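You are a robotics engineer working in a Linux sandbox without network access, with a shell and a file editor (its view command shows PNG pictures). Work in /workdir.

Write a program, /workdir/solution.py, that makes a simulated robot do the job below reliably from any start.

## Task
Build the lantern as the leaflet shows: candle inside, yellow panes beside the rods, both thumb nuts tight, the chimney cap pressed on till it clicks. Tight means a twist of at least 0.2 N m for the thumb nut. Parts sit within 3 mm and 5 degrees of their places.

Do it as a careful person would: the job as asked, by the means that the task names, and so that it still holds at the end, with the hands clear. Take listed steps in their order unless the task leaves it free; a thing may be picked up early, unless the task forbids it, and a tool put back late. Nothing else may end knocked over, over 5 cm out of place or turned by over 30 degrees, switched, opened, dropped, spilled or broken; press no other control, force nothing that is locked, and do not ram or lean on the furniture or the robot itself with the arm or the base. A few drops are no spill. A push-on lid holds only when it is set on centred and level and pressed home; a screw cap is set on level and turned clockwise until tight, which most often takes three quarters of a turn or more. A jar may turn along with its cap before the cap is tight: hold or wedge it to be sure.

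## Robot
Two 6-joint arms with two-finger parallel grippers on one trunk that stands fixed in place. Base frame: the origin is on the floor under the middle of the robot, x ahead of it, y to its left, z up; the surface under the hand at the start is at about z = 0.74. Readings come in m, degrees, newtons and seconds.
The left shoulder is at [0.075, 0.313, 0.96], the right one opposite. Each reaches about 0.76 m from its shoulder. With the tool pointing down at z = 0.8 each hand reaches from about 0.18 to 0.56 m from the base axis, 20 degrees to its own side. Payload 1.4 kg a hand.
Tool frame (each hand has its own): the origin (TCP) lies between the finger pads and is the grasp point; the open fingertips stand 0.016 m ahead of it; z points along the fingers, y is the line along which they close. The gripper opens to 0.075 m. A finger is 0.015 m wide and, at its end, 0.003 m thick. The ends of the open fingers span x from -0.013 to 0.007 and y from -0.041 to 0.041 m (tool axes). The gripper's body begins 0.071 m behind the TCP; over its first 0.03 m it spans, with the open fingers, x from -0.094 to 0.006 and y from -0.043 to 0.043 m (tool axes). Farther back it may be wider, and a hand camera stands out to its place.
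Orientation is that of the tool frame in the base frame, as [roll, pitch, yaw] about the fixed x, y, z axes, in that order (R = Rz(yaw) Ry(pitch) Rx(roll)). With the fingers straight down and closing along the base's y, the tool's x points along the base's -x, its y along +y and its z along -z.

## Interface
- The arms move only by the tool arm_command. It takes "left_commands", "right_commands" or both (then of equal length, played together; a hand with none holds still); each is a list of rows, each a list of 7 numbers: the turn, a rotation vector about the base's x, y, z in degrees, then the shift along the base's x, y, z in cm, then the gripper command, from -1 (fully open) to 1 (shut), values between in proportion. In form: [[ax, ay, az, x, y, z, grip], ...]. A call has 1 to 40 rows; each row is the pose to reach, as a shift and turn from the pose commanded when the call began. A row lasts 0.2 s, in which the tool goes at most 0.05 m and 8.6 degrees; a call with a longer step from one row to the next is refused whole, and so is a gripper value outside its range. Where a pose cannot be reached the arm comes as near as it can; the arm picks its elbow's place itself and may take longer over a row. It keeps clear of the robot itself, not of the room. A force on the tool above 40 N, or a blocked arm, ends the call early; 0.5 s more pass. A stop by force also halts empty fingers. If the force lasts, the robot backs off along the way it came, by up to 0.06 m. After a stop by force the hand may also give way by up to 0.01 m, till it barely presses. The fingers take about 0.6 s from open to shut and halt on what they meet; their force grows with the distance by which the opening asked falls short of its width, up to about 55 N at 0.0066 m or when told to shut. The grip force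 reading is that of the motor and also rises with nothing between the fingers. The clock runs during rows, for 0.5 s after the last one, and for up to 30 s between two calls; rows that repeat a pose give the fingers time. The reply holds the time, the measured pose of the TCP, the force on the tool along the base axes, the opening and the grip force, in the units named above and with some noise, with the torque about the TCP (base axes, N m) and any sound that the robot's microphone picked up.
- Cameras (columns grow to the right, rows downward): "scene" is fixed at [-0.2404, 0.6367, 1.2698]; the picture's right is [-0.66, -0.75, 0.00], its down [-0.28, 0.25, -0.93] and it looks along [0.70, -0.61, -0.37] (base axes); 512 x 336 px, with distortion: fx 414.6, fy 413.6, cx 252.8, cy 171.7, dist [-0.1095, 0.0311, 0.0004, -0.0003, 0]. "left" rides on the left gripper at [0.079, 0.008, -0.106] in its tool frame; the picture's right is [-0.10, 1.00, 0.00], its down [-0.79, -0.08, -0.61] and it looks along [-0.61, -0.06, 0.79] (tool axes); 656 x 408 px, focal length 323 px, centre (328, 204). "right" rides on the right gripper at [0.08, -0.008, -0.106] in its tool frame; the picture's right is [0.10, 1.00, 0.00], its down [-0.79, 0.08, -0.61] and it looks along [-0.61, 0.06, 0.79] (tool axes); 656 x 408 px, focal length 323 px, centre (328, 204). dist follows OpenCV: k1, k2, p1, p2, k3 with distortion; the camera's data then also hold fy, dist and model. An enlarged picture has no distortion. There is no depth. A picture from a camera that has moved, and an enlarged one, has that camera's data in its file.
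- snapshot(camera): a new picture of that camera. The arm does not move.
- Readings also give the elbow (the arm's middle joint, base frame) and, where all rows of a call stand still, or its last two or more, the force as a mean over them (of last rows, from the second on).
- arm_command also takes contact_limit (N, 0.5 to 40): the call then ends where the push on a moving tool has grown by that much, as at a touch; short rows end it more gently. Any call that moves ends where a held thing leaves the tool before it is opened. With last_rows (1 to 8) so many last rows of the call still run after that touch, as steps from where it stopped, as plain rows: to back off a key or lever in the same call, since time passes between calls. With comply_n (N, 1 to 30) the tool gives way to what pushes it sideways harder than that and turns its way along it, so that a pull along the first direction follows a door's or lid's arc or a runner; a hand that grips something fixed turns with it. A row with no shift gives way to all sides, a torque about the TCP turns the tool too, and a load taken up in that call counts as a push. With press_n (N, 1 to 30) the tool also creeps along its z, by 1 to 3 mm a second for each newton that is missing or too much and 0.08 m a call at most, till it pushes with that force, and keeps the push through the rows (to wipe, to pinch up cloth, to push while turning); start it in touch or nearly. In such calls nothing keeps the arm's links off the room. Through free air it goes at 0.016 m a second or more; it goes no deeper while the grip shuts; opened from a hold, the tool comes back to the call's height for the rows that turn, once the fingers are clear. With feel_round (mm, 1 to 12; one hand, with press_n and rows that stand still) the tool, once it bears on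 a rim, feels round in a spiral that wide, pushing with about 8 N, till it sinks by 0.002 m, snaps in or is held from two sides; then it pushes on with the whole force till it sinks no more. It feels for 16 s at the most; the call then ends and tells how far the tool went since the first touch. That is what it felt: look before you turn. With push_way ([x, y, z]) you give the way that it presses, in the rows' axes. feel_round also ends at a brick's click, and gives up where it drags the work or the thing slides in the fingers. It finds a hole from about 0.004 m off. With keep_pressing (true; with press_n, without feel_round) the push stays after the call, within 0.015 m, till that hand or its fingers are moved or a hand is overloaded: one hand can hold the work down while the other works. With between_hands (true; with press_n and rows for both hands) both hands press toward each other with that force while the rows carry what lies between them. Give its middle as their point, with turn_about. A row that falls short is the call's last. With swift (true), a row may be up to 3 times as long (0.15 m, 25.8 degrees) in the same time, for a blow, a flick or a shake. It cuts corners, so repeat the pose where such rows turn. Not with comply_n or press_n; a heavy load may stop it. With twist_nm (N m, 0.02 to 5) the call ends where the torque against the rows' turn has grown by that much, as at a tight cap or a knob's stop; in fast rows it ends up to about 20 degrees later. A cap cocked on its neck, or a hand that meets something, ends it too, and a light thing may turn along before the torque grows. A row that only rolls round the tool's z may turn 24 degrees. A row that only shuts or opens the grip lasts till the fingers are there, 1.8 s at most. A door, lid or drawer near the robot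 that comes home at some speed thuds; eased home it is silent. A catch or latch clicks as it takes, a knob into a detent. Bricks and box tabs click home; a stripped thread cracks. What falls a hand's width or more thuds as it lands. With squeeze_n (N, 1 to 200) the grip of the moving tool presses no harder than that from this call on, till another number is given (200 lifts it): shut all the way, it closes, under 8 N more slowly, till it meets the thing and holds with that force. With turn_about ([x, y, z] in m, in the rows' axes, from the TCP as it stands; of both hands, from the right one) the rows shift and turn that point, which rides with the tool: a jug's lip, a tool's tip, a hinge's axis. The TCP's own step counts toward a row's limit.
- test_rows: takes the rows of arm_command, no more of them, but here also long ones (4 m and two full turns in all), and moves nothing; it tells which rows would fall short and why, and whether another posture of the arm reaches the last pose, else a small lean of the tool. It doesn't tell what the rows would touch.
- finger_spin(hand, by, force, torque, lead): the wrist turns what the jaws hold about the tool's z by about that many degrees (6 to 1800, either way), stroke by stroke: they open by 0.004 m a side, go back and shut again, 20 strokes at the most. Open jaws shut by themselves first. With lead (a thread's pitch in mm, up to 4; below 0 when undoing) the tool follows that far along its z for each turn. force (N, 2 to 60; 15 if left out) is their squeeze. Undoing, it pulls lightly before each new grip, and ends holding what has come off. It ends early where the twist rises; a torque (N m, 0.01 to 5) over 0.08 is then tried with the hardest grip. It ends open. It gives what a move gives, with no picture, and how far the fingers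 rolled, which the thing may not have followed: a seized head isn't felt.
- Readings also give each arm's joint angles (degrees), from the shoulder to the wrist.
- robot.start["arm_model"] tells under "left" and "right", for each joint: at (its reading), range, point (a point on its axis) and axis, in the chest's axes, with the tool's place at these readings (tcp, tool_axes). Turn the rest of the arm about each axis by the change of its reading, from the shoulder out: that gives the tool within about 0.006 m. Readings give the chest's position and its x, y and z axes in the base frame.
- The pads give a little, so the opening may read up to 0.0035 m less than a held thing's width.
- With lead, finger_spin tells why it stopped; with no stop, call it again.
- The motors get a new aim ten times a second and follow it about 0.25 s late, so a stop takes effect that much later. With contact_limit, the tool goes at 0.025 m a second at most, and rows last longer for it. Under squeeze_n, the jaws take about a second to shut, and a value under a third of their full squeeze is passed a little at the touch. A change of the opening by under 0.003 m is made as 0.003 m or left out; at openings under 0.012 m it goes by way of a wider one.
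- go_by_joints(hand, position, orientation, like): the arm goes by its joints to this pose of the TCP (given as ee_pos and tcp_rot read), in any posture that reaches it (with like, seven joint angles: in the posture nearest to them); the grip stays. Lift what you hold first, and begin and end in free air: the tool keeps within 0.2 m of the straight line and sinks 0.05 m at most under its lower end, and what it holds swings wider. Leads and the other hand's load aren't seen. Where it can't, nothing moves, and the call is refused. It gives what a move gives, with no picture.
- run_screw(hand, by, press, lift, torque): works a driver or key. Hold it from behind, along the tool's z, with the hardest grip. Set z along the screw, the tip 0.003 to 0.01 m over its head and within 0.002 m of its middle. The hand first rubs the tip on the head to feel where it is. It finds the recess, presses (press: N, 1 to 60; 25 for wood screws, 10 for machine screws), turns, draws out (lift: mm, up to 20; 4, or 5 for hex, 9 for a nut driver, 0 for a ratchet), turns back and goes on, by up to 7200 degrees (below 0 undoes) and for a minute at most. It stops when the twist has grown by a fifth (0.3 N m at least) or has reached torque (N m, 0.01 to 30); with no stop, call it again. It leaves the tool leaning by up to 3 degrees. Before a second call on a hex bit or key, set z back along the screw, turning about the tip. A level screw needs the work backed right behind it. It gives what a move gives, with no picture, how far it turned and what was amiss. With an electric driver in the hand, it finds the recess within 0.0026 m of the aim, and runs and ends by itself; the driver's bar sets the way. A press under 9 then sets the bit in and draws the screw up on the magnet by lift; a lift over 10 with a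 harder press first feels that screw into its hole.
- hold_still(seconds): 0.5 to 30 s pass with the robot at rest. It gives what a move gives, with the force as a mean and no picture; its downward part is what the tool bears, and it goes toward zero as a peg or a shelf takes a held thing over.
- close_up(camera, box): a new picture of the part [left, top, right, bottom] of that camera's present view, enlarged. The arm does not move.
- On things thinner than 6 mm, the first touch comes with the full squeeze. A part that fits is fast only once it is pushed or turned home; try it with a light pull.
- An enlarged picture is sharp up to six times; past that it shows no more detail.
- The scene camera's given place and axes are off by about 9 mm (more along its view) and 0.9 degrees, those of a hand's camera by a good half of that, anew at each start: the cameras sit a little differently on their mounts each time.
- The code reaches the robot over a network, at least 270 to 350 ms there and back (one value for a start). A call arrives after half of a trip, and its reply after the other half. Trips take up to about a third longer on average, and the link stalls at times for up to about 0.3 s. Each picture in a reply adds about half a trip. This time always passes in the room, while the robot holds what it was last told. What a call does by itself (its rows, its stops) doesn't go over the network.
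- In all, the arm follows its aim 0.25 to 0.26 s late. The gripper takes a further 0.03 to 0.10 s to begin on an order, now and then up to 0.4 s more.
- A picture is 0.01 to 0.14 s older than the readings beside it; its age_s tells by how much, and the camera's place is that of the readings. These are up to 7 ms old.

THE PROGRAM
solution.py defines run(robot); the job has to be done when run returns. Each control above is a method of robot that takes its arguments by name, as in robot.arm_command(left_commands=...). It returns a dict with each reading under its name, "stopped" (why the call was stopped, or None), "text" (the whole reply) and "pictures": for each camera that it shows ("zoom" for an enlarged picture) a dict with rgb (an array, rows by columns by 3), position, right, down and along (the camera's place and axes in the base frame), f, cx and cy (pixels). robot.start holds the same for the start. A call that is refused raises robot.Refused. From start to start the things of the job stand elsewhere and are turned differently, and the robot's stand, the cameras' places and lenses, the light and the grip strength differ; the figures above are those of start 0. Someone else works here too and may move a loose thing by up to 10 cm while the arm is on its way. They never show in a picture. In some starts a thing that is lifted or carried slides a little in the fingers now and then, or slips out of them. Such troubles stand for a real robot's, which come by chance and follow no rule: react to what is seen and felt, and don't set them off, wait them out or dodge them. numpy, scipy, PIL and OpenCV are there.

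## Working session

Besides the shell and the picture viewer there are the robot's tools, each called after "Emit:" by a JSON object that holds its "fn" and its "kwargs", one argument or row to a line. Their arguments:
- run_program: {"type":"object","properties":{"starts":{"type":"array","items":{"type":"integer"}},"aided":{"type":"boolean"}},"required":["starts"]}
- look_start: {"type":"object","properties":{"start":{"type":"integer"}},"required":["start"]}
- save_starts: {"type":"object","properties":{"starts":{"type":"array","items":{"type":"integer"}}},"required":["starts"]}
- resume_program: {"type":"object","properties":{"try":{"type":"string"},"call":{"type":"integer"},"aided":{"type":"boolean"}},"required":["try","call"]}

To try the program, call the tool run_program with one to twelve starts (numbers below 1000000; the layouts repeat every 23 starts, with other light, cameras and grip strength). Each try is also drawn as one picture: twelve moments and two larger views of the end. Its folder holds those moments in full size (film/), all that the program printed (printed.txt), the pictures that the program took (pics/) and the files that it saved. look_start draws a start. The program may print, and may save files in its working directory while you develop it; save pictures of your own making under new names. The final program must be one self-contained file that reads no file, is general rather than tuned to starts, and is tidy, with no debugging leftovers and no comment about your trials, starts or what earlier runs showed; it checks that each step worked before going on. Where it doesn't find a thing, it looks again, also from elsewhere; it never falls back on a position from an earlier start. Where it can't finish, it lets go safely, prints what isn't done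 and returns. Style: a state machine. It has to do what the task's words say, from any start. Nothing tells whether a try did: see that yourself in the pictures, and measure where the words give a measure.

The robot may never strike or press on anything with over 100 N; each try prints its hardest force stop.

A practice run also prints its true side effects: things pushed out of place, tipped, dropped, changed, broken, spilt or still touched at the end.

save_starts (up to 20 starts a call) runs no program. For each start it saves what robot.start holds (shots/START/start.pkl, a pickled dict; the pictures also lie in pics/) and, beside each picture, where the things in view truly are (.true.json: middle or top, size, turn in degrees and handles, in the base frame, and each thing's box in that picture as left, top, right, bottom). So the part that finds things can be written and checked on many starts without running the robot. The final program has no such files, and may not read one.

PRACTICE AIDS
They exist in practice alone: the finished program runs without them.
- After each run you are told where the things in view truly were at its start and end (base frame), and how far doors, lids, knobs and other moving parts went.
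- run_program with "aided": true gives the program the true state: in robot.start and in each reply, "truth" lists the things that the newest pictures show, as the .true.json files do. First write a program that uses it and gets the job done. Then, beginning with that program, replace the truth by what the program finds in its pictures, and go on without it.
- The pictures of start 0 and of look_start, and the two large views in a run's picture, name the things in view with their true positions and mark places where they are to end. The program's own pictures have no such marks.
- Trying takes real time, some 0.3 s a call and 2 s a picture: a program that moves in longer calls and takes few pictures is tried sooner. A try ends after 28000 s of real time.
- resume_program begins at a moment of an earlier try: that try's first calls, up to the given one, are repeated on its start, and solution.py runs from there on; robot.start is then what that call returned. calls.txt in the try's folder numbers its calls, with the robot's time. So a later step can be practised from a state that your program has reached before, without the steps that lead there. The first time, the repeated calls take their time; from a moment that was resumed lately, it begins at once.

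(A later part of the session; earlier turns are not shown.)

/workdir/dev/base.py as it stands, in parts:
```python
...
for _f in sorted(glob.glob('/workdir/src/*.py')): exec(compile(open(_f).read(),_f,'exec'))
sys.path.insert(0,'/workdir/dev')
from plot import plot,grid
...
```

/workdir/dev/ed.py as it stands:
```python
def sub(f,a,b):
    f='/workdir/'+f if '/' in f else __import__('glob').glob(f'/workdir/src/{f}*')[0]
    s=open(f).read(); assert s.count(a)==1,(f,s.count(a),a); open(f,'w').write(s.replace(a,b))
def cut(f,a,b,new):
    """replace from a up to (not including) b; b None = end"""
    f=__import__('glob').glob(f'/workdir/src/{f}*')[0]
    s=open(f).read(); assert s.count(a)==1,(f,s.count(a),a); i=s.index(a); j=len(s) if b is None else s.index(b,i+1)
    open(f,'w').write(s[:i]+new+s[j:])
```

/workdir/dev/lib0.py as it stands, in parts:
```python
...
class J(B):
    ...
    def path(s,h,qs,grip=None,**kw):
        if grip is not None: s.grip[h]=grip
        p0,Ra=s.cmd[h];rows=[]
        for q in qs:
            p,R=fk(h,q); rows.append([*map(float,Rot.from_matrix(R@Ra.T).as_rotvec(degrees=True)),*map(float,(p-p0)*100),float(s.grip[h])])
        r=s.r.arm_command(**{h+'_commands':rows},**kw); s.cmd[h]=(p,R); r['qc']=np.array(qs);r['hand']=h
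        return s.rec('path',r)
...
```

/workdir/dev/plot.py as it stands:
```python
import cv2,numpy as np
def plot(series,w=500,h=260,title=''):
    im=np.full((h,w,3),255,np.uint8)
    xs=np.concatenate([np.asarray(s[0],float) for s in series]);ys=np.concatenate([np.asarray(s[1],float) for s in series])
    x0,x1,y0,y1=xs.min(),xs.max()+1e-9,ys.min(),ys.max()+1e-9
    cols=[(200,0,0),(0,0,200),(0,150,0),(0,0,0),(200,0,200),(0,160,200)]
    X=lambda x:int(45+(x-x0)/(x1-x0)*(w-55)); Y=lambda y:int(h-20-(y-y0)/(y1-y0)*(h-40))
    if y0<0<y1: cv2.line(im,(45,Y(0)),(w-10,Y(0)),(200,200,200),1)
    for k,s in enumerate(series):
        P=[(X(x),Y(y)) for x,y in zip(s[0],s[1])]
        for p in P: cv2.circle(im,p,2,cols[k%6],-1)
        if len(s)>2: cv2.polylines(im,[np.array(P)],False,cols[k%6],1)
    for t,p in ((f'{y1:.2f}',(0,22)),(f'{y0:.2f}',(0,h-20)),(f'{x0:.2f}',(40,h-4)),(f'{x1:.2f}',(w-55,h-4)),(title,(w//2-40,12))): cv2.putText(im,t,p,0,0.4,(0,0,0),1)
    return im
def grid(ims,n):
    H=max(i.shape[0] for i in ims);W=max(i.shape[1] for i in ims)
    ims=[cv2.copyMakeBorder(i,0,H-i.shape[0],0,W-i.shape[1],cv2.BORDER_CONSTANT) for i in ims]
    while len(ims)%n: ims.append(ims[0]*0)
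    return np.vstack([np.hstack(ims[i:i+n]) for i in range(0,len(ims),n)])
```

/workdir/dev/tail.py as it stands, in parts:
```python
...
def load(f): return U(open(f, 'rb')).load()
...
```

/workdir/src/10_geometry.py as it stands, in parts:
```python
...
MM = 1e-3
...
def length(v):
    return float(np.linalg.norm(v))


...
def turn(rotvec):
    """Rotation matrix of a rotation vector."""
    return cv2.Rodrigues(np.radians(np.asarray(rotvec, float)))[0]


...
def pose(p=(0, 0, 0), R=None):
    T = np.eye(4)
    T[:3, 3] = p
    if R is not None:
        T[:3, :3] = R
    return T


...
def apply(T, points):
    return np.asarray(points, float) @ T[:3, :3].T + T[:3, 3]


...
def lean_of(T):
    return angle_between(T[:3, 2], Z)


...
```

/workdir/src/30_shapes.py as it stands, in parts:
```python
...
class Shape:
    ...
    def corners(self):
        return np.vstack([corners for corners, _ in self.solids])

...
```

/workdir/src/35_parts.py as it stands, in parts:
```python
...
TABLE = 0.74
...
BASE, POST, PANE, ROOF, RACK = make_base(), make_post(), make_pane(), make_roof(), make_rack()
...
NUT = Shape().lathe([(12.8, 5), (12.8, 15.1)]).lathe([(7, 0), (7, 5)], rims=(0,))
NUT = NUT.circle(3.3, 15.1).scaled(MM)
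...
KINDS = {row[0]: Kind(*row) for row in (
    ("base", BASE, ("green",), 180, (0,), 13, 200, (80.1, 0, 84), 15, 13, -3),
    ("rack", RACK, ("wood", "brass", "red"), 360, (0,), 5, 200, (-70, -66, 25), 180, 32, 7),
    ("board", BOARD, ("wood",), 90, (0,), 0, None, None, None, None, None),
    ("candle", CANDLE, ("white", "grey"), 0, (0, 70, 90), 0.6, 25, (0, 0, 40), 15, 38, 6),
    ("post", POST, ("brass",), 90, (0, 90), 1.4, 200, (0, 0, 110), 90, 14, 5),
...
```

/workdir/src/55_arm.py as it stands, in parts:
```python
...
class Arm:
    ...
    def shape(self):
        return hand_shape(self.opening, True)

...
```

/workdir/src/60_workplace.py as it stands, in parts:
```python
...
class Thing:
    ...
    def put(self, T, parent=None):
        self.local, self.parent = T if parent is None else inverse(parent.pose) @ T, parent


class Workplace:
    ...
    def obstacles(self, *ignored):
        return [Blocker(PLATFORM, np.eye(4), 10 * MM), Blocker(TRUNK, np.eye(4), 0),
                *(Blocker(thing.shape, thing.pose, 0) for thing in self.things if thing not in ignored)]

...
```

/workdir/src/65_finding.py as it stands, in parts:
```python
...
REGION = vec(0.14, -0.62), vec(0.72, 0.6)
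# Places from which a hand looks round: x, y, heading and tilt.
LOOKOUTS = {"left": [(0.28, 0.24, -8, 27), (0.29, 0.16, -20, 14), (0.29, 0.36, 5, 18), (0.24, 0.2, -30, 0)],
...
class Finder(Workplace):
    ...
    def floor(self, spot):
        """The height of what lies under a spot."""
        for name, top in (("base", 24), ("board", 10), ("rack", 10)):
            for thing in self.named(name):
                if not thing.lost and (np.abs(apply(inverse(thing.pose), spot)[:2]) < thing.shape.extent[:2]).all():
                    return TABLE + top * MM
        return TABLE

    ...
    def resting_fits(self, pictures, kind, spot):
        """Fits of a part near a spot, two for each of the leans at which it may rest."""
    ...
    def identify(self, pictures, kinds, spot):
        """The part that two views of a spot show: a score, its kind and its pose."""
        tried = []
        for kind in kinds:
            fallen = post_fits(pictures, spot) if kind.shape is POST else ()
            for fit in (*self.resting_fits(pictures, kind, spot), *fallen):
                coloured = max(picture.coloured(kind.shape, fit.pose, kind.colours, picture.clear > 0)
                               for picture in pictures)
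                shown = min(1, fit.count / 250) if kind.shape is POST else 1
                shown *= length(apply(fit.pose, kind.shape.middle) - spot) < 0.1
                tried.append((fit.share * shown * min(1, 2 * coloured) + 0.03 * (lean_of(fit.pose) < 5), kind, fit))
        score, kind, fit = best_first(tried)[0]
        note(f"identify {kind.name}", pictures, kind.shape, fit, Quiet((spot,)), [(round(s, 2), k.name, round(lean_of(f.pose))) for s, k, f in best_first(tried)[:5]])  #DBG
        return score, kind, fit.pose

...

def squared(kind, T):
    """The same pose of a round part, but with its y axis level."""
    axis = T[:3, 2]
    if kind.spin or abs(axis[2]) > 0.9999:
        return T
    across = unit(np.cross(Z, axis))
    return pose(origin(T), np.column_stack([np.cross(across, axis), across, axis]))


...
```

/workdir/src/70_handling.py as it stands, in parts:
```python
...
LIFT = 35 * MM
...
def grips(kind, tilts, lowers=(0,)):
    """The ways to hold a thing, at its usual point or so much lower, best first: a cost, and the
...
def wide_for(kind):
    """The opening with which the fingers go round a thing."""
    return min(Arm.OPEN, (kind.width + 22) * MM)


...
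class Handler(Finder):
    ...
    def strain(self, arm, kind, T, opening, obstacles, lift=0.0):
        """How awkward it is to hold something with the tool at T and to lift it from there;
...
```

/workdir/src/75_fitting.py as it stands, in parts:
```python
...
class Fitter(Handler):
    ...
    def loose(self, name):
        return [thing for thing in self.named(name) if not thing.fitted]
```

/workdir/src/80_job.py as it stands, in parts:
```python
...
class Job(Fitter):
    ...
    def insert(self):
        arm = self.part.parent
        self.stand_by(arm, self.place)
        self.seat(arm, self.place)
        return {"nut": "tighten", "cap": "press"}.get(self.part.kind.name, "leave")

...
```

```bash
cd /workdir; sed -n '/^4[3-9][0-9] /,$p' runs/047_start242/trace.txt | grep -a -v " anchor \| step " | cut -c1-230 | sed -n 1,130p; cat runs/047_start242/printed.txt | cut -c1-200
```

```text
458 t1018/1326/62 ===== find 
458 t1018/1326/62 ===== review 
465 t1034 observe roof share 0.97 n 1243 [[289.3 -14.6 870.1] yaw 99.6 lean 0.3] [ 0.24 -0.07 -0.19  0.31  0.06  0.19]  
465 t1034/1343/65 ===== find 
469 t1043 seen_at nut share 0.96 n 250 [[276.2  63.1 873.7] yaw -80.6 lean 0.2] [ 1.2   0.96 -0.26  0.03  0.2  -0.  ] 0.9176
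469 t1043/1350/66 ===== choose 
469 t1043/1350/66 ===== regrip nut
471 t1051 refresh nut share 0.90 n 141 [[ 439.2 -244.   751.3] yaw 1.2 lean 90.4] [ 0.95  1.93 -0.56 -0.12 -0.07  0.01]
472 t1056 at grasp [ 0.31  0.75  0.17  0.01 -0.04  0.08]
474 t1059 shut 0.0235 [ 0.19  0.35  0.13  0.11 -0.04  0.08]
475 t1062 TROUBLE regrip stopped in row 6 (right hand): the held thing left the tool; the commanded pose is now the measured one
475 t1062/1369/69 ===== recover 
478 t1067/1372/69 ===== find 
482 t1074 identify nut share 0.46 n 301 [[ 408.4 -244.9  757.9] yaw 173.8 lean 179.5]  [(0.46, 'nut', 180), (0.44, 'nut', 46), (0.36, 'nut', 88), (0.33, 'nut', 90), (0.31, 'nut', 0)]
484 t1080 candidates ['nut'] [(0.31, [407.0, -242.0, 748.0])]
488 t1087 identify nut share 0.87 n 325 [[ 408.4 -242.3  754.2] yaw 180.0 lean 179.9]  [(0.87, 'nut', 180), (0.81, 'nut', 0), (0.47, 'nut', 23), (0.43, 'nut', 53), (0.36, 'nut', 90)]
488 t1087 found nut [[ 408.4 -242.3  754.2] yaw 180.0 lean 179.9]
488 t1087/1391/70 ===== choose 
488 t1087/1391/70 ===== regrip nut
488 t1087 TROUBLE regrip no way to take the nut
488 t1087/1392/71 ===== recover 
488 t1087/1392/71 ===== find 
492 t1096 identify nut share 0.86 n 305 [[ 408.4 -242.4  754.4] yaw 178.5 lean 179.7]  [(0.86, 'nut', 180), (0.8, 'nut', 0), (0.52, 'nut', 86), (0.5, 'nut', 84), (0.5, 'nut', 25)]
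492 t1096 found nut [[ 408.4 -242.4  754.4] yaw 178.5 lean 179.7]
492 t1096/1399/72 ===== choose 
492 t1096/1399/72 ===== regrip nut
492 t1096 TROUBLE regrip no way to take the nut
492 t1096/1400/72 ===== recover 
492 t1096/1400/72 ===== find 
496 t1103 identify nut share 0.84 n 364 [[ 408.5 -241.5  754. ] yaw -179.9 lean 179.8]  [(0.84, 'nut', 180), (0.78, 'nut', 0), (0.48, 'nut', 26), (0.43, 'nut', 53), (0.43, 'nut', 85)]
496 t1103 found nut [[ 408.5 -241.5  754. ] yaw -179.9 lean 179.8]
496 t1103/1406/73 ===== choose 
496 t1103/1406/73 ===== regrip nut
496 t1103 TROUBLE regrip no way to take the nut
496 t1103/1407/74 ===== recover 
496 t1103/1407/74 ===== find 
500 t1112 identify nut share 0.89 n 326 [[ 408.3 -242.3  754.1] yaw -180.0 lean 179.8]  [(0.89, 'nut', 180), (0.84, 'nut', 0), (0.51, 'nut', 22), (0.46, 'nut', 78), (0.44, 'nut', 48)]
500 t1112 found nut [[ 408.3 -242.3  754.1] yaw -180.0 lean 179.8]
500 t1112/1415/75 ===== choose 
500 t1112/1415/75 ===== regrip nut
500 t1112 TROUBLE regrip no way to take the nut
500 t1112/1416/75 ===== recover 
500 t1112/1416/75 ===== find 
504 t1120 identify nut share 0.87 n 331 [[ 408.2 -242.8  754.5] yaw -180.0 lean 179.8]  [(0.87, 'nut', 180), (0.85, 'nut', 0), (0.48, 'nut', 24), (0.47, 'nut', 50), (0.43, 'nut', 54)]
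504 t1120 found nut [[ 408.2 -242.8  754.5] yaw -180.0 lean 179.8]
504 t1120/1424/76 ===== choose 
504 t1120/1424/76 ===== regrip nut
504 t1120 TROUBLE regrip no way to take the nut
504 t1120/1424/77 ===== recover 
504 t1120/1424/77 ===== find 
508 t1127 identify nut share 0.82 n 278 [[ 408.2 -242.   734.7] yaw -0.0 lean 0.1]  [(0.85, 'nut', 0), (0.83, 'nut', 180), (0.49, 'nut', 52), (0.42, 'nut', 83), (0.4, 'nut', 30)]
508 t1127 found nut [[ 408.2 -242.   734.7] yaw -0.0 lean 0.1]
508 t1127/1431/77 ===== choose 
508 t1127/1432/78 ===== fetch nut
510 t1134 refresh nut share 0.81 n 138 [[ 407.6 -242.8  734.4] yaw -0.0 lean 0.1] [-0.54 -0.8  -0.35  0.06  0.02 -0.02]
511 t1138 at grasp [ 0.28 -0.54  1.    0.2   0.11 -0.06]
513 t1141 shut 0.0244 [ 0.7  -0.45  0.31  0.01  0.22 -0.16]
514 t1143/1445/78 ===== insert 
518 t1151 observe nut share 0.84 n 54 [[298.9 -93.4 903. ] yaw 69.3 lean 0.1] [0.01 0.75 1.15 0.1  0.27 0.  ]  
519 t1156 poised [ 0.5423 -0.142   0.9015]
520 t1158 lowered [-0.0398  0.2509  1.633 ] [0.04, 0.26, -0.26, 0.21, 0.07, 0.29]
522 t1158 observe nut share 0.81 n 50 [[301.  -94.2 875.4] yaw 69.7 lean 0.5] [-0.14 -0.18  0.1   0.09  0.23  0.  ]  
522 t1158/1465/81 ===== tighten 
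528 t1178 stroke 0.01 0.0232
624 t1339 TROUBLE tighten the nut does not get tight
624 t1339/1812/82 ===== recover 
627 t1344/1817/82 ===== find 
627 t1344/1817/82 ===== review 
633 t1354 observe roof share 0.95 n 1176 [[289.  -15.2 870. ] yaw 99.4 lean 0.3] [-0.14  0.08 -0.27  0.25  0.05  0.01]  
633 t1354/1830/85 ===== find 
637 t1362 seen_at nut share 0.89 n 171 [[301.5 -94.6 869.8] yaw -80.8 lean 0.5] [ 0.26  0.72 -4.22 -0.29 -0.43 -0.01] 0.8348
637 t1362/1836/86 ===== choose 
637 t1362/1837/86 ===== fetch nut
639 t1368 refresh nut share 0.90 n 82 [[301.3 -94.5 869.3] yaw -80.8 lean 0.5] [-0.11 -0.18 -0.44 -0.01  0.07  0.  ]
640 t1372 at grasp [ 0.85  0.03  0.46 -0.07  0.04  0.01]
642 t1375 shut 0.0249 [-0.83 -0.21 -0.08  0.02 -0.06  0.01]
643 t1376/1851/86 ===== insert 
646 t1382 observe nut share 1.00 n 18 [[301.  -94.3 869.4] yaw -80.9 lean 0.5] [-0.45 -0.38  0.14  0.01 -0.04 -0.  ]  
646 t1382/1866/90 ===== tighten 
743 t1549 TROUBLE tighten the nut does not get tight
743 t1549/2196/91 ===== recover 
746 t1553/2202/91 ===== find 
746 t1553/2202/91 ===== review 
753 t1566 observe roof share 0.96 n 1210 [[289.  -15.1 869.8] yaw 99.4 lean 0.2] [-0.08  0.06 -0.47  0.21 -0.04 -0.04]  
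753 t1566/2217/94 ===== find 
757 t1574 seen_at nut share 0.96 n 151 [[300.7 -94.4 869.9] yaw -80.8 lean 0.5] [ 0.12 -0.09 -4.13 -0.12 -0.51 -0.  ] 0.891
757 t1574/2225/95 ===== choose 
759 t1584 END
regrip: stopped in row 6 (right hand): the held thing left the tool; the commanded pose is now the measured one
regrip: no way to take the nut
regrip: no way to take the nut
regrip: no way to take the nut
regrip: no way to take the nut
regrip: no way to take the nut
tighten: the nut does not get tight
tighten: the nut does not get tight
Not done: nut, cap
                                                                                                                                                                                                        
```

View /workdir/runs/047_start242/film.png

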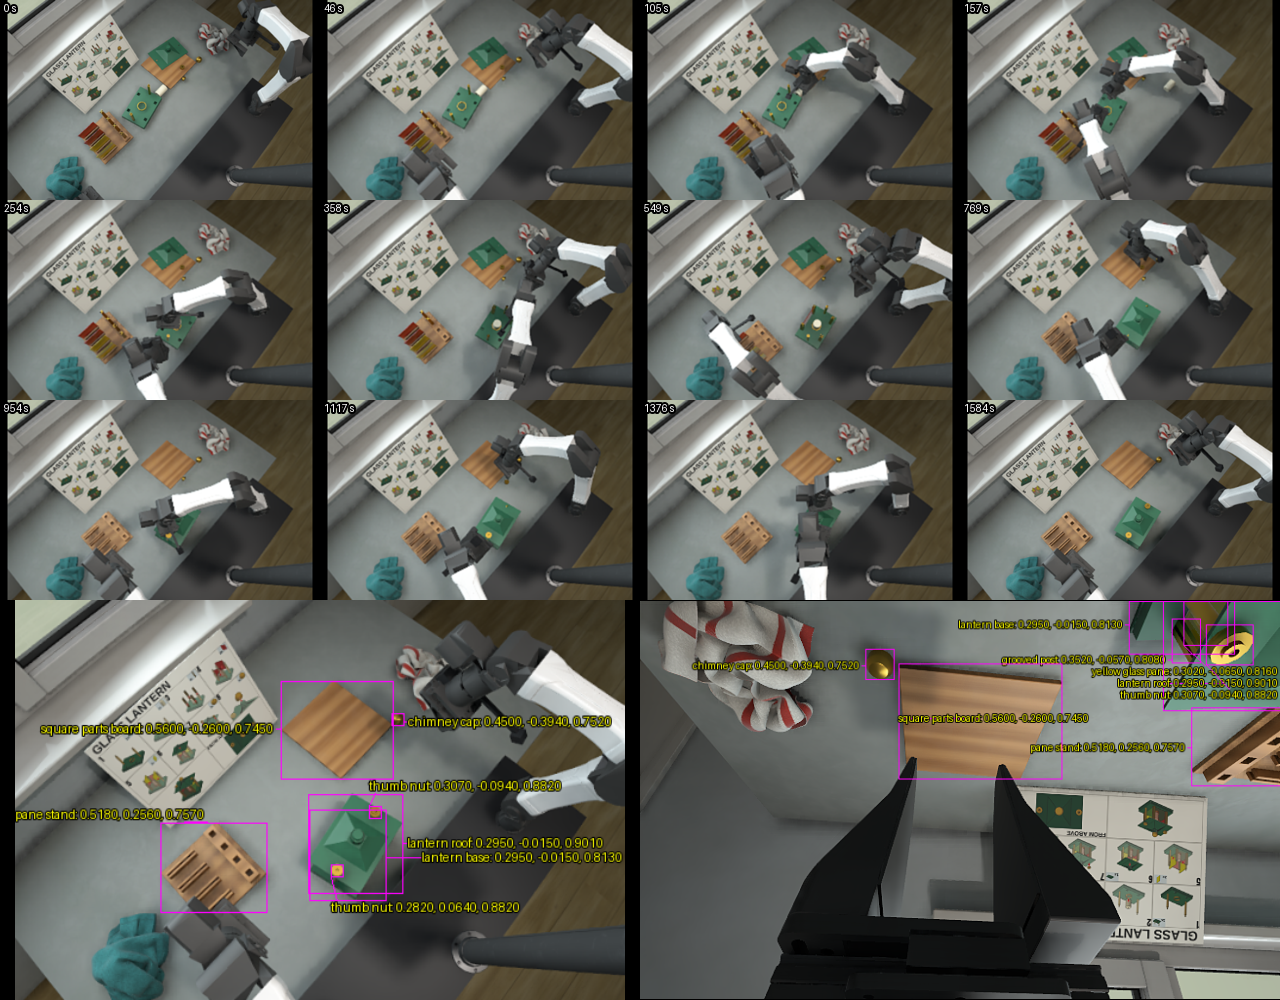

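```bash
cd /workdir
cat > dev/idz.py <<'EOF'
from base import *
names={'nut':'thumb nut','cap':'chimney cap','candle':'candle'}
for nm in names:
    rows=[]
    for f in sorted(glob.glob(f'/workdir/runs/0[34]*/dbg/*_identify_{nm}.pkl')):
        try: label,pics,shape,fit,more,tr=load(f)
        except Exception as e: continue
        if fit.share<0.72: continue
        c=apply(fit.pose,shape.middle); low=apply(fit.pose,shape.corners)[:,2].min()-TABLE
        rows.append((f.split('/')[3],os.path.basename(f)[:3],round(fit.share,2),round(lean_of(fit.pose)),round(low*1e3,1)))
    lows=np.array([r[-1] for r in rows]); err=np.where(lows>5,lows-10,lows)
    print(nm,len(rows),'mean %.2f sd %.2f'%(err.mean(),err.std()),np.percentile(err,[0,2,10,50,90,98,100]))
    for r,e in zip(rows,err):
        if abs(e)>2.2: print('   ',r)
EOF
cd dev; time python3 idz.py
```

```text
nut 162 mean -0.18 sd 1.17 [-5.3   -2.278 -1.5   -0.15   1.48   2.178  2.7  ]
    ('035_start146', '042', 0.95, 0, np.float64(-2.6))
    ('036_start146', '038', 0.94, 0, np.float64(7.7))
    ('037_start169', '034', 0.97, 0, np.float64(-2.3))
    ('047_start242', '508', 0.82, 0, np.float64(-5.3))
    ('047_start243', '034', 0.97, 0, np.float64(12.7))
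    ('047_start243', '038', 0.92, 20, np.float64(2.3))
cap 78 mean 0.38 sd 1.48 [-2.6   -2.446 -1.5    0.2    2.8    3.346  3.5  ]
    ('031_start124', '046', 0.99, 1, np.float64(2.7))
    ('032_start120', '034', 0.98, 1, np.float64(2.8))
    ('032_start128', '038', 0.97, 1, np.float64(13.4))
    ('033_start120', '034', 0.98, 1, np.float64(2.8))
    ('034_start151', '042', 0.97, 1, np.float64(13.3))
    ('035_start138', '038', 0.95, 22, np.float64(2.8))
    ('035_start146', '034', 0.99, 0, np.float64(-2.4))
    ('036_start138', '052', 0.98, 22, np.float64(3.0))
    ('037_start161', '034', 0.98, 22, np.float64(2.8))
    ('037_start169', '038', 0.98, 0, np.float64(-2.5))
    ('039_start193', '048', 0.99, 1, np.float64(3.3))
    ('046_start227', '040', 0.97, 0, np.float64(2.3))
    ('047_start243', '042', 0.96, 0, np.float64(13.5))
    ('047_start251', '042', 0.94, 20, np.float64(-2.6))
candle 75 mean -0.29 sd 0.96 [-3.    -1.952 -1.4   -0.4    1.     1.752  1.8  ]
    ('038_start188', '056', 0.8, 1, np.float64(-3.0))
real	0m7.693s
user	0m7.169s
sys	0m0.476s
```

```bash
cd /workdir; cat src/40_vision.py | sed -n 1,340p
```

```text
# ---------------------------------------------------------------- pictures

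LINEAR = ((np.arange(256) / 255) ** 2.2).astype(np.float32)
EDGE_FLOOR = 0.025
DIRECTIONS = 8
PAD = 64

Blocker = namedtuple("Blocker", "shape pose margin")
Fit = namedtuple("Fit", "pose info share count")


class Picture:
    """A picture of a hand camera; place is the camera's pose and slack how far that may be off."""

    def __init__(self, data, place, slack=1.5 * MM):
        self.rgb = np.ascontiguousarray(np.asarray(data["rgb"])[:, :, :3])
        self.f = float(data["f"])
        self.centre = vec(data["cx"] - 0.5, data["cy"] - 0.5)
        self.size = vec(*self.rgb.shape[1::-1])
        self.place, self.slack, self.blockers = place, slack, []
        self.clear = np.ones(self.rgb.shape[:2], np.uint8)
        self.fields = {}
        r, g, b = cv2.split(cv2.GaussianBlur(cv2.LUT(self.rgb, LINEAR), (0, 0), 0.8))
        self.tones = cv2.merge([(r + g + b) / 3, 1.2 * (r - g), 0.7 * ((r + g) / 2 - b)])
        self.brightness = cv2.GaussianBlur(self.tones[:, :, 0], (0, 0), 1.0) + 0.02

    @property
    def eye(self):
        return self.place[:3, 3]

    def local(self, points):
        return (np.asarray(points, float) - self.eye) @ self.place[:3, :3]

    def pixels(self, points):
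        seen = self.local(points)
        return seen[..., :2] / np.maximum(seen[..., 2:], 1e-3) * self.f + self.centre

    def rays(self, pixels):
        flat = (np.asarray(pixels, float) - self.centre) / self.f
        return np.concatenate([flat, np.ones_like(flat[..., :1])], axis=-1) @ self.place[:3, :3].T

    def at_height(self, pixels, z):
        rays = self.rays(pixels)
        return self.eye + rays * (z - self.eye[2]) / np.minimum(rays[..., 2:], -1e-3)

    def outline(self, shape, T):
        """The pixels that a shape covers."""
        mask = np.zeros_like(self.clear)
        for corners, _ in shape.solids:
            pixels = self.pixels(apply(T, corners)).clip(-2e4, 2e4)
            cv2.fillConvexPoly(mask, cv2.convexHull(pixels.round().astype(np.int32)), 1)
        return mask

    def mask_out(self, shape, T, margin):
        gap = cv2.distanceTransform(1 - self.outline(shape, T), cv2.DIST_L2, 3)
        self.clear[gap < margin] = 0

    def shows(self, pixels):
        inside = ((pixels > 3) & (pixels < self.size - 4)).all(-1)
        u, v = np.where(inside[:, None], pixels, 0).round().astype(int).T
        return inside & (self.clear[v, u] > 0)

    def edges_near(self, pixels, normals, reach, keep=3):
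        """Offsets and strengths of the strongest edges along each normal."""
        pitch = max(0.5, reach / 24)
        offsets = np.arange(-reach - pitch, reach + 1.5 * pitch, pitch)
        along = normals[:, None, ::-1] * (1, -1)
        line = pixels[:, None] + normals[:, None] * offsets[:, None]
        profile = sum(sample(self.tones, line + k * along) for k in (-1.5, 0, 1.5)) / 3
        change = np.linalg.norm(np.gradient(profile, pitch, axis=1), axis=2)
        before, here, after = change[:, :-2], change[:, 1:-1], change[:, 2:]
        strength = here / sample(self.brightness, line[:, 1:-1])
        peak = (here > before) & (here >= after) & (strength > EDGE_FLOOR)
        peak &= strength > 0.2 * strength.max(1, keepdims=True)
        bend = np.minimum(before - 2 * here + after, -1e-9)
        place = offsets[1:-1] + 0.5 * pitch * (before - after) / bend
        best = np.argsort(-strength * peak, axis=1)[:, :keep]
        return (np.take_along_axis(np.where(peak, place, 1e6), best, 1),
                np.take_along_axis(strength, best, 1))

    @cached_property
    def colours(self):
        """A mask for each material's colour."""
        r, g, b = cv2.split(np.log(cv2.GaussianBlur(self.rgb, (0, 0), 0.8).astype(np.float32) + 6))
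        red, yellow = r - g + 0.03, g - b - 0.02
        brass = (yellow - np.maximum(red, 0) > 0.25) & (red > -0.2)
        grey = (np.abs(red - 0.02) < 0.17) & (np.abs(yellow - 0.05) < 0.17)
        weight = (grey & (self.clear > 0)).astype(np.float32)
        window = (int(self.f / 4),) * 2
        table = cv2.blur(g * weight, window) / (cv2.blur(weight, window) + 1e-6)
        return {"green": (red < -0.17) & (yellow > 0.03),
                "brass": brass,
                "wood": (red > 0.14) & (yellow > 0.12) & ~brass & (red - yellow < 0.2),
                "red": (red > 0.4) & (red - yellow > 0.3),
                "grey": grey,
                "white": grey & (g > table + 0.14)}

    def redness(self, points):
        colours = sample(self.rgb, self.pixels(points)[None])[0] + 6.0
        return float(np.median(np.log(colours[:, 0] / colours[:, 1])))

    def unclaimed(self, but=None):
        """The pixels that neither the fingers nor any known thing, but for one shape, may cover."""
        outlines = (self.outline(other.shape, other.pose) for other in self.blockers if other.shape is not but)
        return cv2.dilate(sum(outlines, 1 - self.clear), np.ones((9, 9), np.uint8)) == 0

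    def coloured(self, shape, T, colours, within):
        """The share of a shape's pixels within a mask that have one of the colours."""
        inside = (self.outline(shape, T) > 0) & within
        fitting = np.any([self.colours[colour][inside] for colour in colours], axis=0)
        return fitting.sum() / (inside.sum() + 10)

    @cached_property
    def edges(self):
        """Strength (0 to 1) and direction of the edge at each pixel."""
        gx = cv2.Sobel(self.tones, cv2.CV_32F, 1, 0, scale=1 / 8)
        gy = cv2.Sobel(self.tones, cv2.CV_32F, 0, 1, scale=1 / 8)
        xx, yy, xy = (np.einsum("ijk,ijk->ij", a, b) for a, b in ((gx, gx), (gy, gy), (gx, gy)))
        strength = np.sqrt(xx + yy) / self.brightness
        strength = np.clip((strength - EDGE_FLOOR) / (3 * EDGE_FLOOR), 0, 1) * self.clear
        return strength, np.arctan2(2 * xy, xx - yy)

    def field(self, scale):
        """For each direction a shrunken map that is high on its edges and zero on average."""
        if scale not in self.fields:
            strength, doubled = self.edges
            maps = []
            for k in range(DIRECTIONS):
                m = strength * np.clip(3 * np.cos(doubled - 2 * np.pi * k / DIRECTIONS) - 1.6, 0, 1)
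                if scale > 1:
                    m = cv2.dilate(m, np.ones((scale, scale), np.uint8))
                    m = cv2.resize(m, None, fx=1 / scale, fy=1 / scale, interpolation=cv2.INTER_AREA)
                m = cv2.GaussianBlur(m, (0, 0), 0.7) - 0.7 * cv2.blur(m, (11, 11))
                maps.append(np.pad(m, 2 * PAD))
            self.fields[scale] = np.array(maps, np.float32)
        return self.fields[scale]


def sample(image, pixels):
    return cv2.remap(image, pixels.astype(np.float32), None, cv2.INTER_LINEAR,
                     borderMode=cv2.BORDER_REPLICATE)


def hidden(eye, points, blockers):
    """Which of the points something hides."""
    covered = np.zeros(len(points), bool)
    for other in blockers:
        back = inverse(other.pose)
        covered |= other.shape.hides(apply(back, eye), apply(back, points), other.margin)
    return covered


def facing_edges(picture, shape, T, spacing=6.0):
    """Points and directions (in the shape's frame) of the edges that nothing hides."""
    eye = apply(inverse(T), picture.eye)
    points, ways = shape.samples(eye, spacing * length(shape.middle - eye) / picture.f)
    beyond = 2 * points - eye if shape.smooth else points
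    keep = ~shape.hides(eye, beyond, -0.12 * MM) & (picture.local(apply(T, points))[:, 2] > 0.02)
    keep &= np.abs((ways * unit(points - eye)).sum(1)) < 0.985
    points, ways = points[keep], ways[keep]
    keep = ~hidden(picture.eye, apply(T, points), picture.blockers)
    return points[keep], ways[keep]


def edge_pixels(picture, T, points, ways):
    pixels = picture.pixels(apply(T, points))
    along = unit(picture.pixels(apply(T, points + 1e-4 * ways)) - pixels + 1e-12)
    return pixels, along[:, ::-1] * (1, -1)


def search(picture, shape, guesses, reach, scale=2, keep_height=True):
    """Slide each guessed pose over the picture by up to reach pixels; gives (score, pose) each."""
    span = int(np.clip(reach / scale, 1, PAD))
    windows = sliding_window_view(picture.field(scale), (2 * span + 1,) * 2, axis=(1, 2))
    found = []
    for T in guesses:
        points, ways = facing_edges(picture, shape, T, spacing=3.0 * scale)
        pixels, normals = edge_pixels(picture, T, points, ways)
        near = ((pixels > -span * scale) & (pixels < picture.size + (span - 2) * scale)).all(1)
        if near.sum() < 8:
            found.append((0.0, T))
            continue
        u, v = ((pixels[near] + 0.5) / scale + 2 * PAD - span).astype(int).T
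        k = np.round(np.arctan2(*normals[near].T[::-1]) / np.pi * DIRECTIONS).astype(int)
        scores = windows[k % DIRECTIONS, v, u].sum(0) / len(points)
        row, column = np.unravel_index(scores.argmax(), scores.shape)
        middle = apply(T, shape.middle)
        pixel = picture.pixels(middle) + (vec(column, row) - span) * scale
        if keep_height:
            moved = shifted(T, picture.at_height(pixel, middle[2]) - middle)
        else:
            moved = turned(T, swing(middle - picture.eye, picture.rays(pixel)), picture.eye)
        found.append((float(scores.max()), moved))
    return found


def best_first(found):
    return sorted(found, key=lambda entry: -entry[0])


class EdgeMatch:
    """A shape's edge points paired with the edges that one picture shows near them."""

    def __init__(self, picture, shape, T, reach):
        points, ways = facing_edges(picture, shape, T)
        pixels, normals = edge_pixels(picture, T, points, ways)
        shown = picture.shows(pixels)
        self.picture, self.points, self.normals = picture, points[shown], normals[shown]
        self.targets = self.strengths = np.zeros((0, 1))
        if shown.any():
            offsets, self.strengths = picture.edges_near(pixels[shown], self.normals, reach)
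            self.targets = (pixels * normals).sum(1)[shown, None] + offsets

    def misses(self, T):
        """For each point the distance to the nearest edge, and how clear that edge is."""
        here = (self.picture.pixels(apply(T, self.points)) * self.normals).sum(1)
        gaps = self.targets - here[:, None]
        nearest = np.arange(len(gaps)), np.abs(gaps).argmin(1)
        return gaps[nearest], np.minimum(self.strengths[nearest] / (3 * EDGE_FLOOR), 1)

    def hits(self, T):
        misses, clarity = self.misses(T)
        return clarity * np.clip(2 - np.abs(misses), 0, 1)

    def rates(self, T):
        """Pixels that each point moves along its normal for a unit step of the pose."""
        seen = self.picture.local(apply(T, self.points))
        inward = -(self.normals * seen[:, :2]).sum(1) / seen[:, 2]
        push = np.column_stack([self.normals, inward]) * self.picture.f / seen[:, 2:]
        push = push @ self.picture.place[:3, :3].T @ T[:3, :3]
        return np.hstack([push, np.radians(np.cross(self.points, push))])

    def equations(self, T, width):
        rates, (misses, clarity) = self.rates(T), self.misses(T)
        weights = clarity / (1 + (misses / width) ** 2) ** 2 / max(width, 1.5) ** 2
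        return rates.T @ (rates * weights[:, None]), rates.T @ (weights * misses)


def firmness(picture, shape, T):
    """How firmly a picture binds a pose, given its camera's slack and the doubt in its depth."""
    sight = apply(inverse(T), picture.eye) - shape.middle
    doubt = spread(picture.slack, 0.1 + 100 * picture.slack)
    doubt[:3, :3] += np.outer(sight, sight) * (0.12 * MM / shape.radius) ** 2
    return np.linalg.inv(doubt)


def fit_edges(pictures, shape, T, doubt, starts=None, reaches=(10, 5, 3)):
    """Refine the pose T, whose covariance is doubt, so that the shape's edges meet those in the
    pictures; starts may tell for each picture about where it shows the shape."""
    prior, stiffness = T, np.linalg.inv(doubt)
    firm = [firmness(picture, shape, T) for picture in pictures]
    slips = [step_between(T, start) for start in starts or [T] * len(pictures)]
    for reach in reaches:
        matches = [EdgeMatch(picture, shape, nudged(T, slip), reach)
                   for picture, slip in zip(pictures, slips)]
        for width in np.geomspace(reach * 0.7, max(0.7, reach * 0.2), 5):
            info, pull, parts = np.zeros((6, 6)), stiffness @ step_between(T, prior), []
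            for match, slip, C in zip(matches, slips, firm):
                H, b = match.equations(nudged(T, slip), width)
                give, b = np.linalg.inv(H + C), b + H @ slip
                info, pull = info + C @ give @ H, pull + C @ give @ b
                parts.append((give @ b, give @ H))
            step = np.linalg.solve(info + stiffness, pull)
            T, slips = nudged(T, step), [a - B @ step for a, B in parts]
    hits = np.concatenate([m.hits(nudged(T, slip)) for m, slip in zip(matches, slips)])
    return Fit(T, info, float(hits.sum() / max(len(hits), 1)), len(hits))


def locate(picture, shape, T, doubt, enough=0.88, rounds=3):
    """The best fit of a shape near the pose T, starting from many poses within the doubt."""
    best = fit_edges([picture], shape, T, doubt, reaches=(10, 6, 4, 3))
    steps = np.random.default_rng(0).standard_normal((rounds, 24, 6)) @ np.linalg.cholesky(doubt).T
    middle = apply(T, shape.middle)
    scatter = picture.pixels([apply(nudged(T, step), shape.middle) for step in steps[0]])
    reach = np.clip(3.2 * (scatter - picture.pixels(middle)).std(0).max(), 8, 150)
    scale = int(np.clip(shape.radius * picture.f / length(middle - picture.eye) / 40, 1, 4))
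    for number, batch in enumerate(steps):
        if best.share > enough:
            break
        centre = best.pose if number % 2 else T
        guesses = [nudged(centre, step * (0.5 if number % 2 else 1.3)) for step in batch]
        aim = apply(centre, shape.middle) - picture.eye
        guesses = [turned(G, swing(apply(G, shape.middle) - picture.eye, aim), picture.eye)
                   for G in [centre, *guesses]]
        for _, start in best_first(search(picture, shape, guesses, reach, scale, False))[:3]:
            fit = fit_edges([picture], shape, T, doubt, [start], (3 * scale + 2, 2 * scale + 2, 4, 3))
            best = max(best, fit, key=lambda f: merit(f, T, doubt))
    return best


def lengthwise(pictures, shape, T):
    """The pose T of a long shape, slid along its z axis to where its ends fit best too."""
    def share(P):
        hits = np.concatenate([EdgeMatch(picture, shape, P, 3).hits(P) for picture in pictures])
        return hits.sum() / (len(hits) + 1)
    return max((T @ pose(Z * z * MM) for z in np.arange(-24, 25, 1.5)), key=share)


def merit(fit, T, doubt):
    """A fit's share, less a little if it is far from what was expected or rests on few edges."""
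    step = step_between(T, fit.pose)
    return fit.share - 0.002 * step @ np.linalg.solve(doubt, step) - 3 / (fit.count + 3)


def post_axis(pictures, spot):
    """The middle and direction with which a post near a spot covers the most unclaimed brass."""
    gains, chance, half = [], np.random.default_rng(0), POST.extent[2]
    for picture in pictures:
        gain = np.where(picture.colours["brass"], 1, -0.5) * picture.unclaimed(RACK)
        gain = cv2.GaussianBlur(gain.astype(np.float32), (0, 0), 4 * MM * picture.f / length(spot - picture.eye))
        gains.append(np.pad(gain[1:-1, 1:-1], 1))
    axes = np.tile([spot, 0 * Z], (20000, 1, 1))
    for size in np.geomspace(1, 0.01, 12):
        axes += chance.normal(size=axes.shape) * size * [[0.8 * half], [1]]
        axes[:, 1] = unit(axes[:, 1])
        axes[:, 0, 2] = np.maximum(axes[:, 0, 2], TABLE + half * np.abs(axes[:, 1, 2]))
        points, covered = axes[:, :1] + axes[:, 1:] * np.linspace(-half, half, 21)[:, None], 1
        for picture, gain in zip(pictures, gains):
            across = np.linalg.norm(np.cross(axes[:, 1], unit(spot - picture.eye)), axis=1)
            covered *= 1 + across * sample(gain, picture.pixels(points)).mean(1)
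        axes = axes[np.argsort(-covered)[:len(axes) // 20]].repeat(20, axis=0)
    return axes[0]


def post_fits(pictures, spot):
    """Fits of a post that has fallen anyhow near a spot, rolled one way after the other."""
    middle, way = post_axis(pictures, spot)
    doubt = spread(4 * MM, vec(1.5, 1.5, 5))
    for roll in range(0, 90, 15):
        R = swing(Z, way * np.sign(way[2])) @ turn(Z * (heading(way) + roll))
        T = pose(middle - R @ POST.middle, R)
        starts = [lengthwise([picture], POST, locate(picture, POST, T, doubt, 0.8).pose) for picture in pictures]
        fit = fit_edges(pictures, POST, T, doubt, starts, (4, 3, 3))
        yield fit
        if fit.share > 0.9 and fit.count > 250:
            break
```

```bash
cd /workdir; python3 - <<'EOF'
import sys; sys.path.insert(0,'/workdir/dev')
from ed import *
sub('65','''        for name, top in (("base", 24), ("board", 10), ("rack", 10)):
''','''        for name, top in FLOORS.items():
''')
sub('65','''                    return TABLE + top * MM
''','''                    return TABLE + top
''')
sub('65','''# Places from which a hand looks round''','''FLOORS = {"base": 24 * MM, "board": 10 * MM, "rack": 10 * MM}
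# Places from which a hand looks round''')
sub('65','''                shown = min(1, fit.count / 250) if kind.shape is POST else 1
                shown *= length(apply(fit.pose, kind.shape.middle) - spot) < 0.1
                tried.append((fit.share * shown * min(1, 2 * coloured) + 0.03 * (lean_of(fit.pose) < 5), kind, fit))
''','''                likely = min(1, fit.count / 250) if kind.shape is POST else grounded(kind.shape, fit.pose)
                likely *= length(apply(fit.pose, kind.shape.middle) - spot) < 0.1
                tried.append((fit.share * likely * min(1, 2 * coloured) + 0.03 * (lean_of(fit.pose) < 5), kind, fit))
''')
sub('65','''def squared(kind, T):''','''def grounded(shape, T):
    """A weight for a part's pose: less than 1 if it would float over a floor or be sunk into it."""
    height = apply(T, shape.corners)[:, 2].min() - TABLE
    miss = min(abs(height - top) for top in (0, *FLOORS.values()))
    return max(0.84, 1 - (miss / (12 * MM)) ** 2)


def squared(kind, T):''')
EOF
cat > dev/idz2.py <<'EOF'
from base import *
job=load('/workdir/runs/047_start242/ck/488.pkl')
fs=sorted(glob.glob('/workdir/runs/047_start242/dbg/*_identify_nut.pkl'))+sorted(glob.glob('/workdir/runs/04[67]*/dbg/0[2-6]?_identify_nut.pkl'))
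for f in fs:
    label,pics,shape,fit,more,tr=load(f); spot=more[0][0]; out={}
    for ft in job.resting_fits(pics,KINDS['nut'],spot):
        l=round(lean_of(ft.pose)/10)*10; g=grounded(NUT,ft.pose)
        out[l]=max(out.get(l,(0,)),(round(ft.share*g+0.03*(l==0),2),round(ft.share,2),round(float(apply(ft.pose,NUT.corners)[:,2].min()-TABLE)*1e3,1)))
    print(f[14:40],sorted(out.items(),key=lambda e:-e[1][0])[:3],flush=True)
EOF
cd dev; time python3 idz2.py | sed 's/np.float64//g'
```

```text
047_start242/dbg/038_ident [(0, ((0.97), 0.94, 10.1)), (180, ((0.59), 0.7, 14.7)), (60, ((0.42), 0.42, 9.1))]
047_start242/dbg/042_ident [(90, ((0.93), 0.93, -0.7)), (20, ((0.47), 0.48, 0.5)), (50, ((0.47), 0.47, -1.0))]
047_start242/dbg/482_ident [(180, ((0.43), 0.46, 2.7)), (50, (0.37, 0.44, -7.6)), (90, ((0.33), 0.36, -3.2))]
047_start242/dbg/488_ident [(180, ((0.87), 0.87, -0.9)), (0, (0.68, 0.78, -5.6)), (20, (0.4, 0.47, -6.1))]
047_start242/dbg/492_ident [(180, ((0.86), 0.86, -0.7)), (0, (0.67, 0.77, -5.0)), (80, ((0.45), 0.5, -3.9))]
047_start242/dbg/496_ident [(180, ((0.83), 0.84, -1.2)), (0, (0.66, 0.75, -5.9)), (30, (0.41, 0.48, -6.6))]
047_start242/dbg/500_ident [(180, ((0.89), 0.89, -1.0)), (0, (0.71, 0.81, -5.7)), (20, (0.43, 0.51, -5.7))]
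047_start242/dbg/504_ident [(180, ((0.87), 0.87, -0.6)), (0, (0.72, 0.82, -5.2)), (20, (0.4, 0.48, -6.1))]
047_start242/dbg/508_ident [(180, ((0.83), 0.83, -0.7)), (0, (0.72, 0.82, -5.3)), (50, (0.49, 0.58, 4.8))]
046_start214/dbg/034_ident [(0, ((0.98), 0.95, 0.6)), (180, (0.58, 0.7, 5.2)), (20, ((0.46), 0.46, 0.7))]
046_start214/dbg/038_ident [(0, ((0.99), 0.96, 10.5)), (180, (0.59, 0.71, 15.1)), (30, ((0.43), 0.45, 7.4))]
046_start221/dbg/034_ident [(0, ((0.99), 0.96, -0.0)), (180, ((0.62), 0.71, 4.3)), (30, ((0.38), 0.38, 1.4))]
046_start221/dbg/038_ident [(0, ((0.96), 0.95, 8.3)), (180, ((0.67), 0.71, 13.0)), (10, ((0.48), 0.48, 8.6))]
046_start225/dbg/034_ident [(0, ((0.99), 0.96, 9.4)), (180, ((0.69), 0.77, 13.9)), (20, ((0.48), 0.48, 9.8))]
046_start225/dbg/038_ident [(0, ((0.99), 0.97, -0.3)), (180, ((0.64), 0.73, 4.2)), (50, ((0.46), 0.46, -1.0))]
046_start226/dbg/034_ident [(0, ((0.98), 0.96, 8.6)), (180, ((0.65), 0.71, 13.3)), (80, ((0.33), 0.39, 4.7))]
046_start226/dbg/052_ident [(0, ((0.98), 0.96, -0.7)), (180, ((0.63), 0.7, 3.9)), (50, ((0.4), 0.41, -2.2))]
046_start227/dbg/036_ident [(0, ((0.97), 0.94, 0.9)), (180, ((0.61), 0.71, 5.6)), (50, ((0.4), 0.4, -0.4))]
046_start227/dbg/044_ident [(0, ((0.95), 0.92, 10.3)), (180, (0.6, 0.72, 15.0)), (80, ((0.36), 0.38, 7.1))]
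046_start229/dbg/034_ident [(0, ((0.97), 0.94, 0.6)), (180, (0.6, 0.71, 5.1)), (10, ((0.53), 0.53, 1.3))]
046_start229/dbg/038_ident [(0, ((0.99), 0.97, 11.0)), (180, (0.6, 0.72, 15.7)), (30, ((0.4), 0.41, 9.0))]
047_start237/dbg/034_ident [(0, ((0.98), 0.95, 0.3)), (180, (0.59, 0.7, 4.9)), (20, ((0.4), 0.41, -1.9))]
047_start237/dbg/038_ident [(0, ((1.0), 0.97, 10.0)), (180, ((0.62), 0.72, 14.5)), (60, ((0.41), 0.42, 9.0))]
047_start242/dbg/038_ident [(0, ((0.97), 0.94, 10.1)), (180, ((0.59), 0.7, 14.7)), (60, ((0.42), 0.42, 9.1))]
047_start242/dbg/042_ident [(90, ((0.93), 0.93, -0.7)), (20, ((0.47), 0.48, 0.5)), (50, ((0.47), 0.47, -1.0))]
047_start243/dbg/034_ident [(0, ((0.95), 0.97, 12.7)), (180, (0.6, 0.71, 17.4)), (60, ((0.39), 0.4, 11.1))]
047_start243/dbg/038_ident [(20, (0.78, 0.93, 5.1)), (40, ((0.57), 0.58, 1.5)), (80, ((0.41), 0.41, 1.4))]
047_start251/dbg/034_ident [(0, ((0.95), 0.95, 7.8)), (180, ((0.67), 0.7, 12.3)), (30, ((0.41), 0.44, 3.1))]
047_start251/dbg/038_ident [(50, ((0.92), 0.92, -0.1)), (30, ((0.49), 0.49, 0.7)), (20, ((0.38), 0.43, 4.2))]
real	0m9.644s
user	0m9.778s
sys	0m0.068s
```

```bash
cd /workdir; python3 - <<'EOF'
import sys; sys.path.insert(0,'/workdir/dev')
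from ed import *
cut('65','def grounded(shape, T):','\n\ndef squared','''def grounded(shape, T):
    """A weight for a part's pose: less than 1 if it is level, yet floats over a floor or is sunk in it."""
    height = apply(T, shape.corners)[:, 2].min() - TABLE
    miss = min(abs(height - top) for top in (0, *FLOORS.values()))
    return max(0.84, 1 - (miss / (12 * MM)) ** 2) if abs(T[2, 2]) > 0.99 else 1
''')
EOF
cat > dev/flip.py <<'EOF'
from base import *
job=load('/workdir/runs/047_start242/ck/488.pkl'); job.setbacks=0
def tilt_of(T): return math.degrees(math.acos(np.clip(-T[2,2],-1,1)))
for name in ('nut','cap'):
    t=job.loose(name)[0]; T0=t.pose; k=t.kind
    # feasibility of tilts for an upside-down part at a spare spot
    for lean in (180,):
        R=turn(Y*lean); low=(t.shape.corners@R.T)[:,2].min(); t.put(pose((0.3,-0.27,TABLE-low),R))
        for lower in (-2,0,2,3,4):
            s=''
            for tilt in (130,135,138,142,146,150,-150,-146,-142,-138,-135,-130):
                n=[sum(job.strain(job.right,k,t.pose@G,wide_for(k),job.obstacles(),LIFT)<math.inf for G in alike) for c,alike in grips(k,(tilt,),(lower,))]
                s+=f' {tilt}:{n}'
            print(name,lean,lower,s,flush=True)
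    t.put(T0)
EOF
cd dev; time python3 flip.py | sed 's/np.int64//g'; grep -n "def tool_axes" -A8 ../src/10_geometry.py
```

```text
nut 180 -2  130:[0, 0] 135:[0, 0] 138:[0, 0] 142:[0, 0] 146:[0, 0] 150:[0, 0] -150:[0, 0] -146:[0, 0] -142:[0, 0] -138:[0, 0] -135:[0, 0] -130:[0, 0]
nut 180 0  130:[0, 0] 135:[0, 0] 138:[0, 0] 142:[0, 0] 146:[0, 0] 150:[0, 0] -150:[0, 0] -146:[0, 0] -142:[0, 0] -138:[0, 0] -135:[0, 0] -130:[0, 0]
nut 180 2  130:[0, 0] 135:[0, 0] 138:[0, 0] 142:[0, (7)] 146:[0, (11)] 150:[0, (12)] -150:[0, (2)] -146:[0, (3)] -142:[0, (3)] -138:[0, (1)] -135:[0, (1)] -130:[0, 0]
nut 180 3  130:[0, 0] 135:[0, 0] 138:[0, 0] 142:[0, (7)] 146:[0, (11)] 150:[0, (12)] -150:[0, (2)] -146:[0, (2)] -142:[0, (3)] -138:[0, (2)] -135:[0, (1)] -130:[0, 0]
nut 180 4  130:[0, 0] 135:[0, 0] 138:[0, 0] 142:[0, (7)] 146:[0, (11)] 150:[0, (12)] -150:[0, (2)] -146:[0, (2)] -142:[0, (3)] -138:[0, (2)] -135:[0, (1)] -130:[0, 0]
cap 180 -2  130:[0, 0] 135:[0, 0] 138:[(5), (5)] 142:[(7), (7)] 146:[(12), (10)] 150:[(12), (12)] -150:[(2), (2)] -146:[(2), (2)] -142:[(3), (3)] -138:[(2), (2)] -135:[(1), (1)] -130:[0, 0]
cap 180 0  130:[0, 0] 135:[0, 0] 138:[(5), (5)] 142:[(7), (7)] 146:[(12), (10)] 150:[(13), (12)] -150:[(2), (2)] -146:[(2), (2)] -142:[(3), (3)] -138:[(2), (2)] -135:[(1), (2)] -130:[0, (1)]
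cap 180 2  130:[0, 0] 135:[0, (4)] 138:[(5), (5)] 142:[(7), (7)] 146:[(12), (10)] 150:[(13), (13)] -150:[(2), (2)] -146:[(2), (2)] -142:[(3), (3)] -138:[(2), (2)] -135:[(2), (2)] -130:[(1), (1)]
cap 180 3  130:[0, 0] 135:[0, (4)] 138:[(5), (5)] 142:[(7), (7)] 146:[(12), (10)] 150:[(13), (12)] -150:[(2), (2)] -146:[(2), (2)] -142:[(3), (3)] -138:[(2), (2)] -135:[(2), (2)] -130:[(1), (1)]
cap 180 4  130:[0, 0] 135:[(4), (4)] 138:[(5), (5)] 142:[(7), (7)] 146:[(11), (10)] 150:[(15), (14)] -150:[(2), (2)] -146:[(2), (2)] -142:[(3), (2)] -138:[(2), (2)] -135:[(2), (2)] -130:[(1), (1)]
real	0m7.164s
user	0m7.329s
sys	0m0.043s
```

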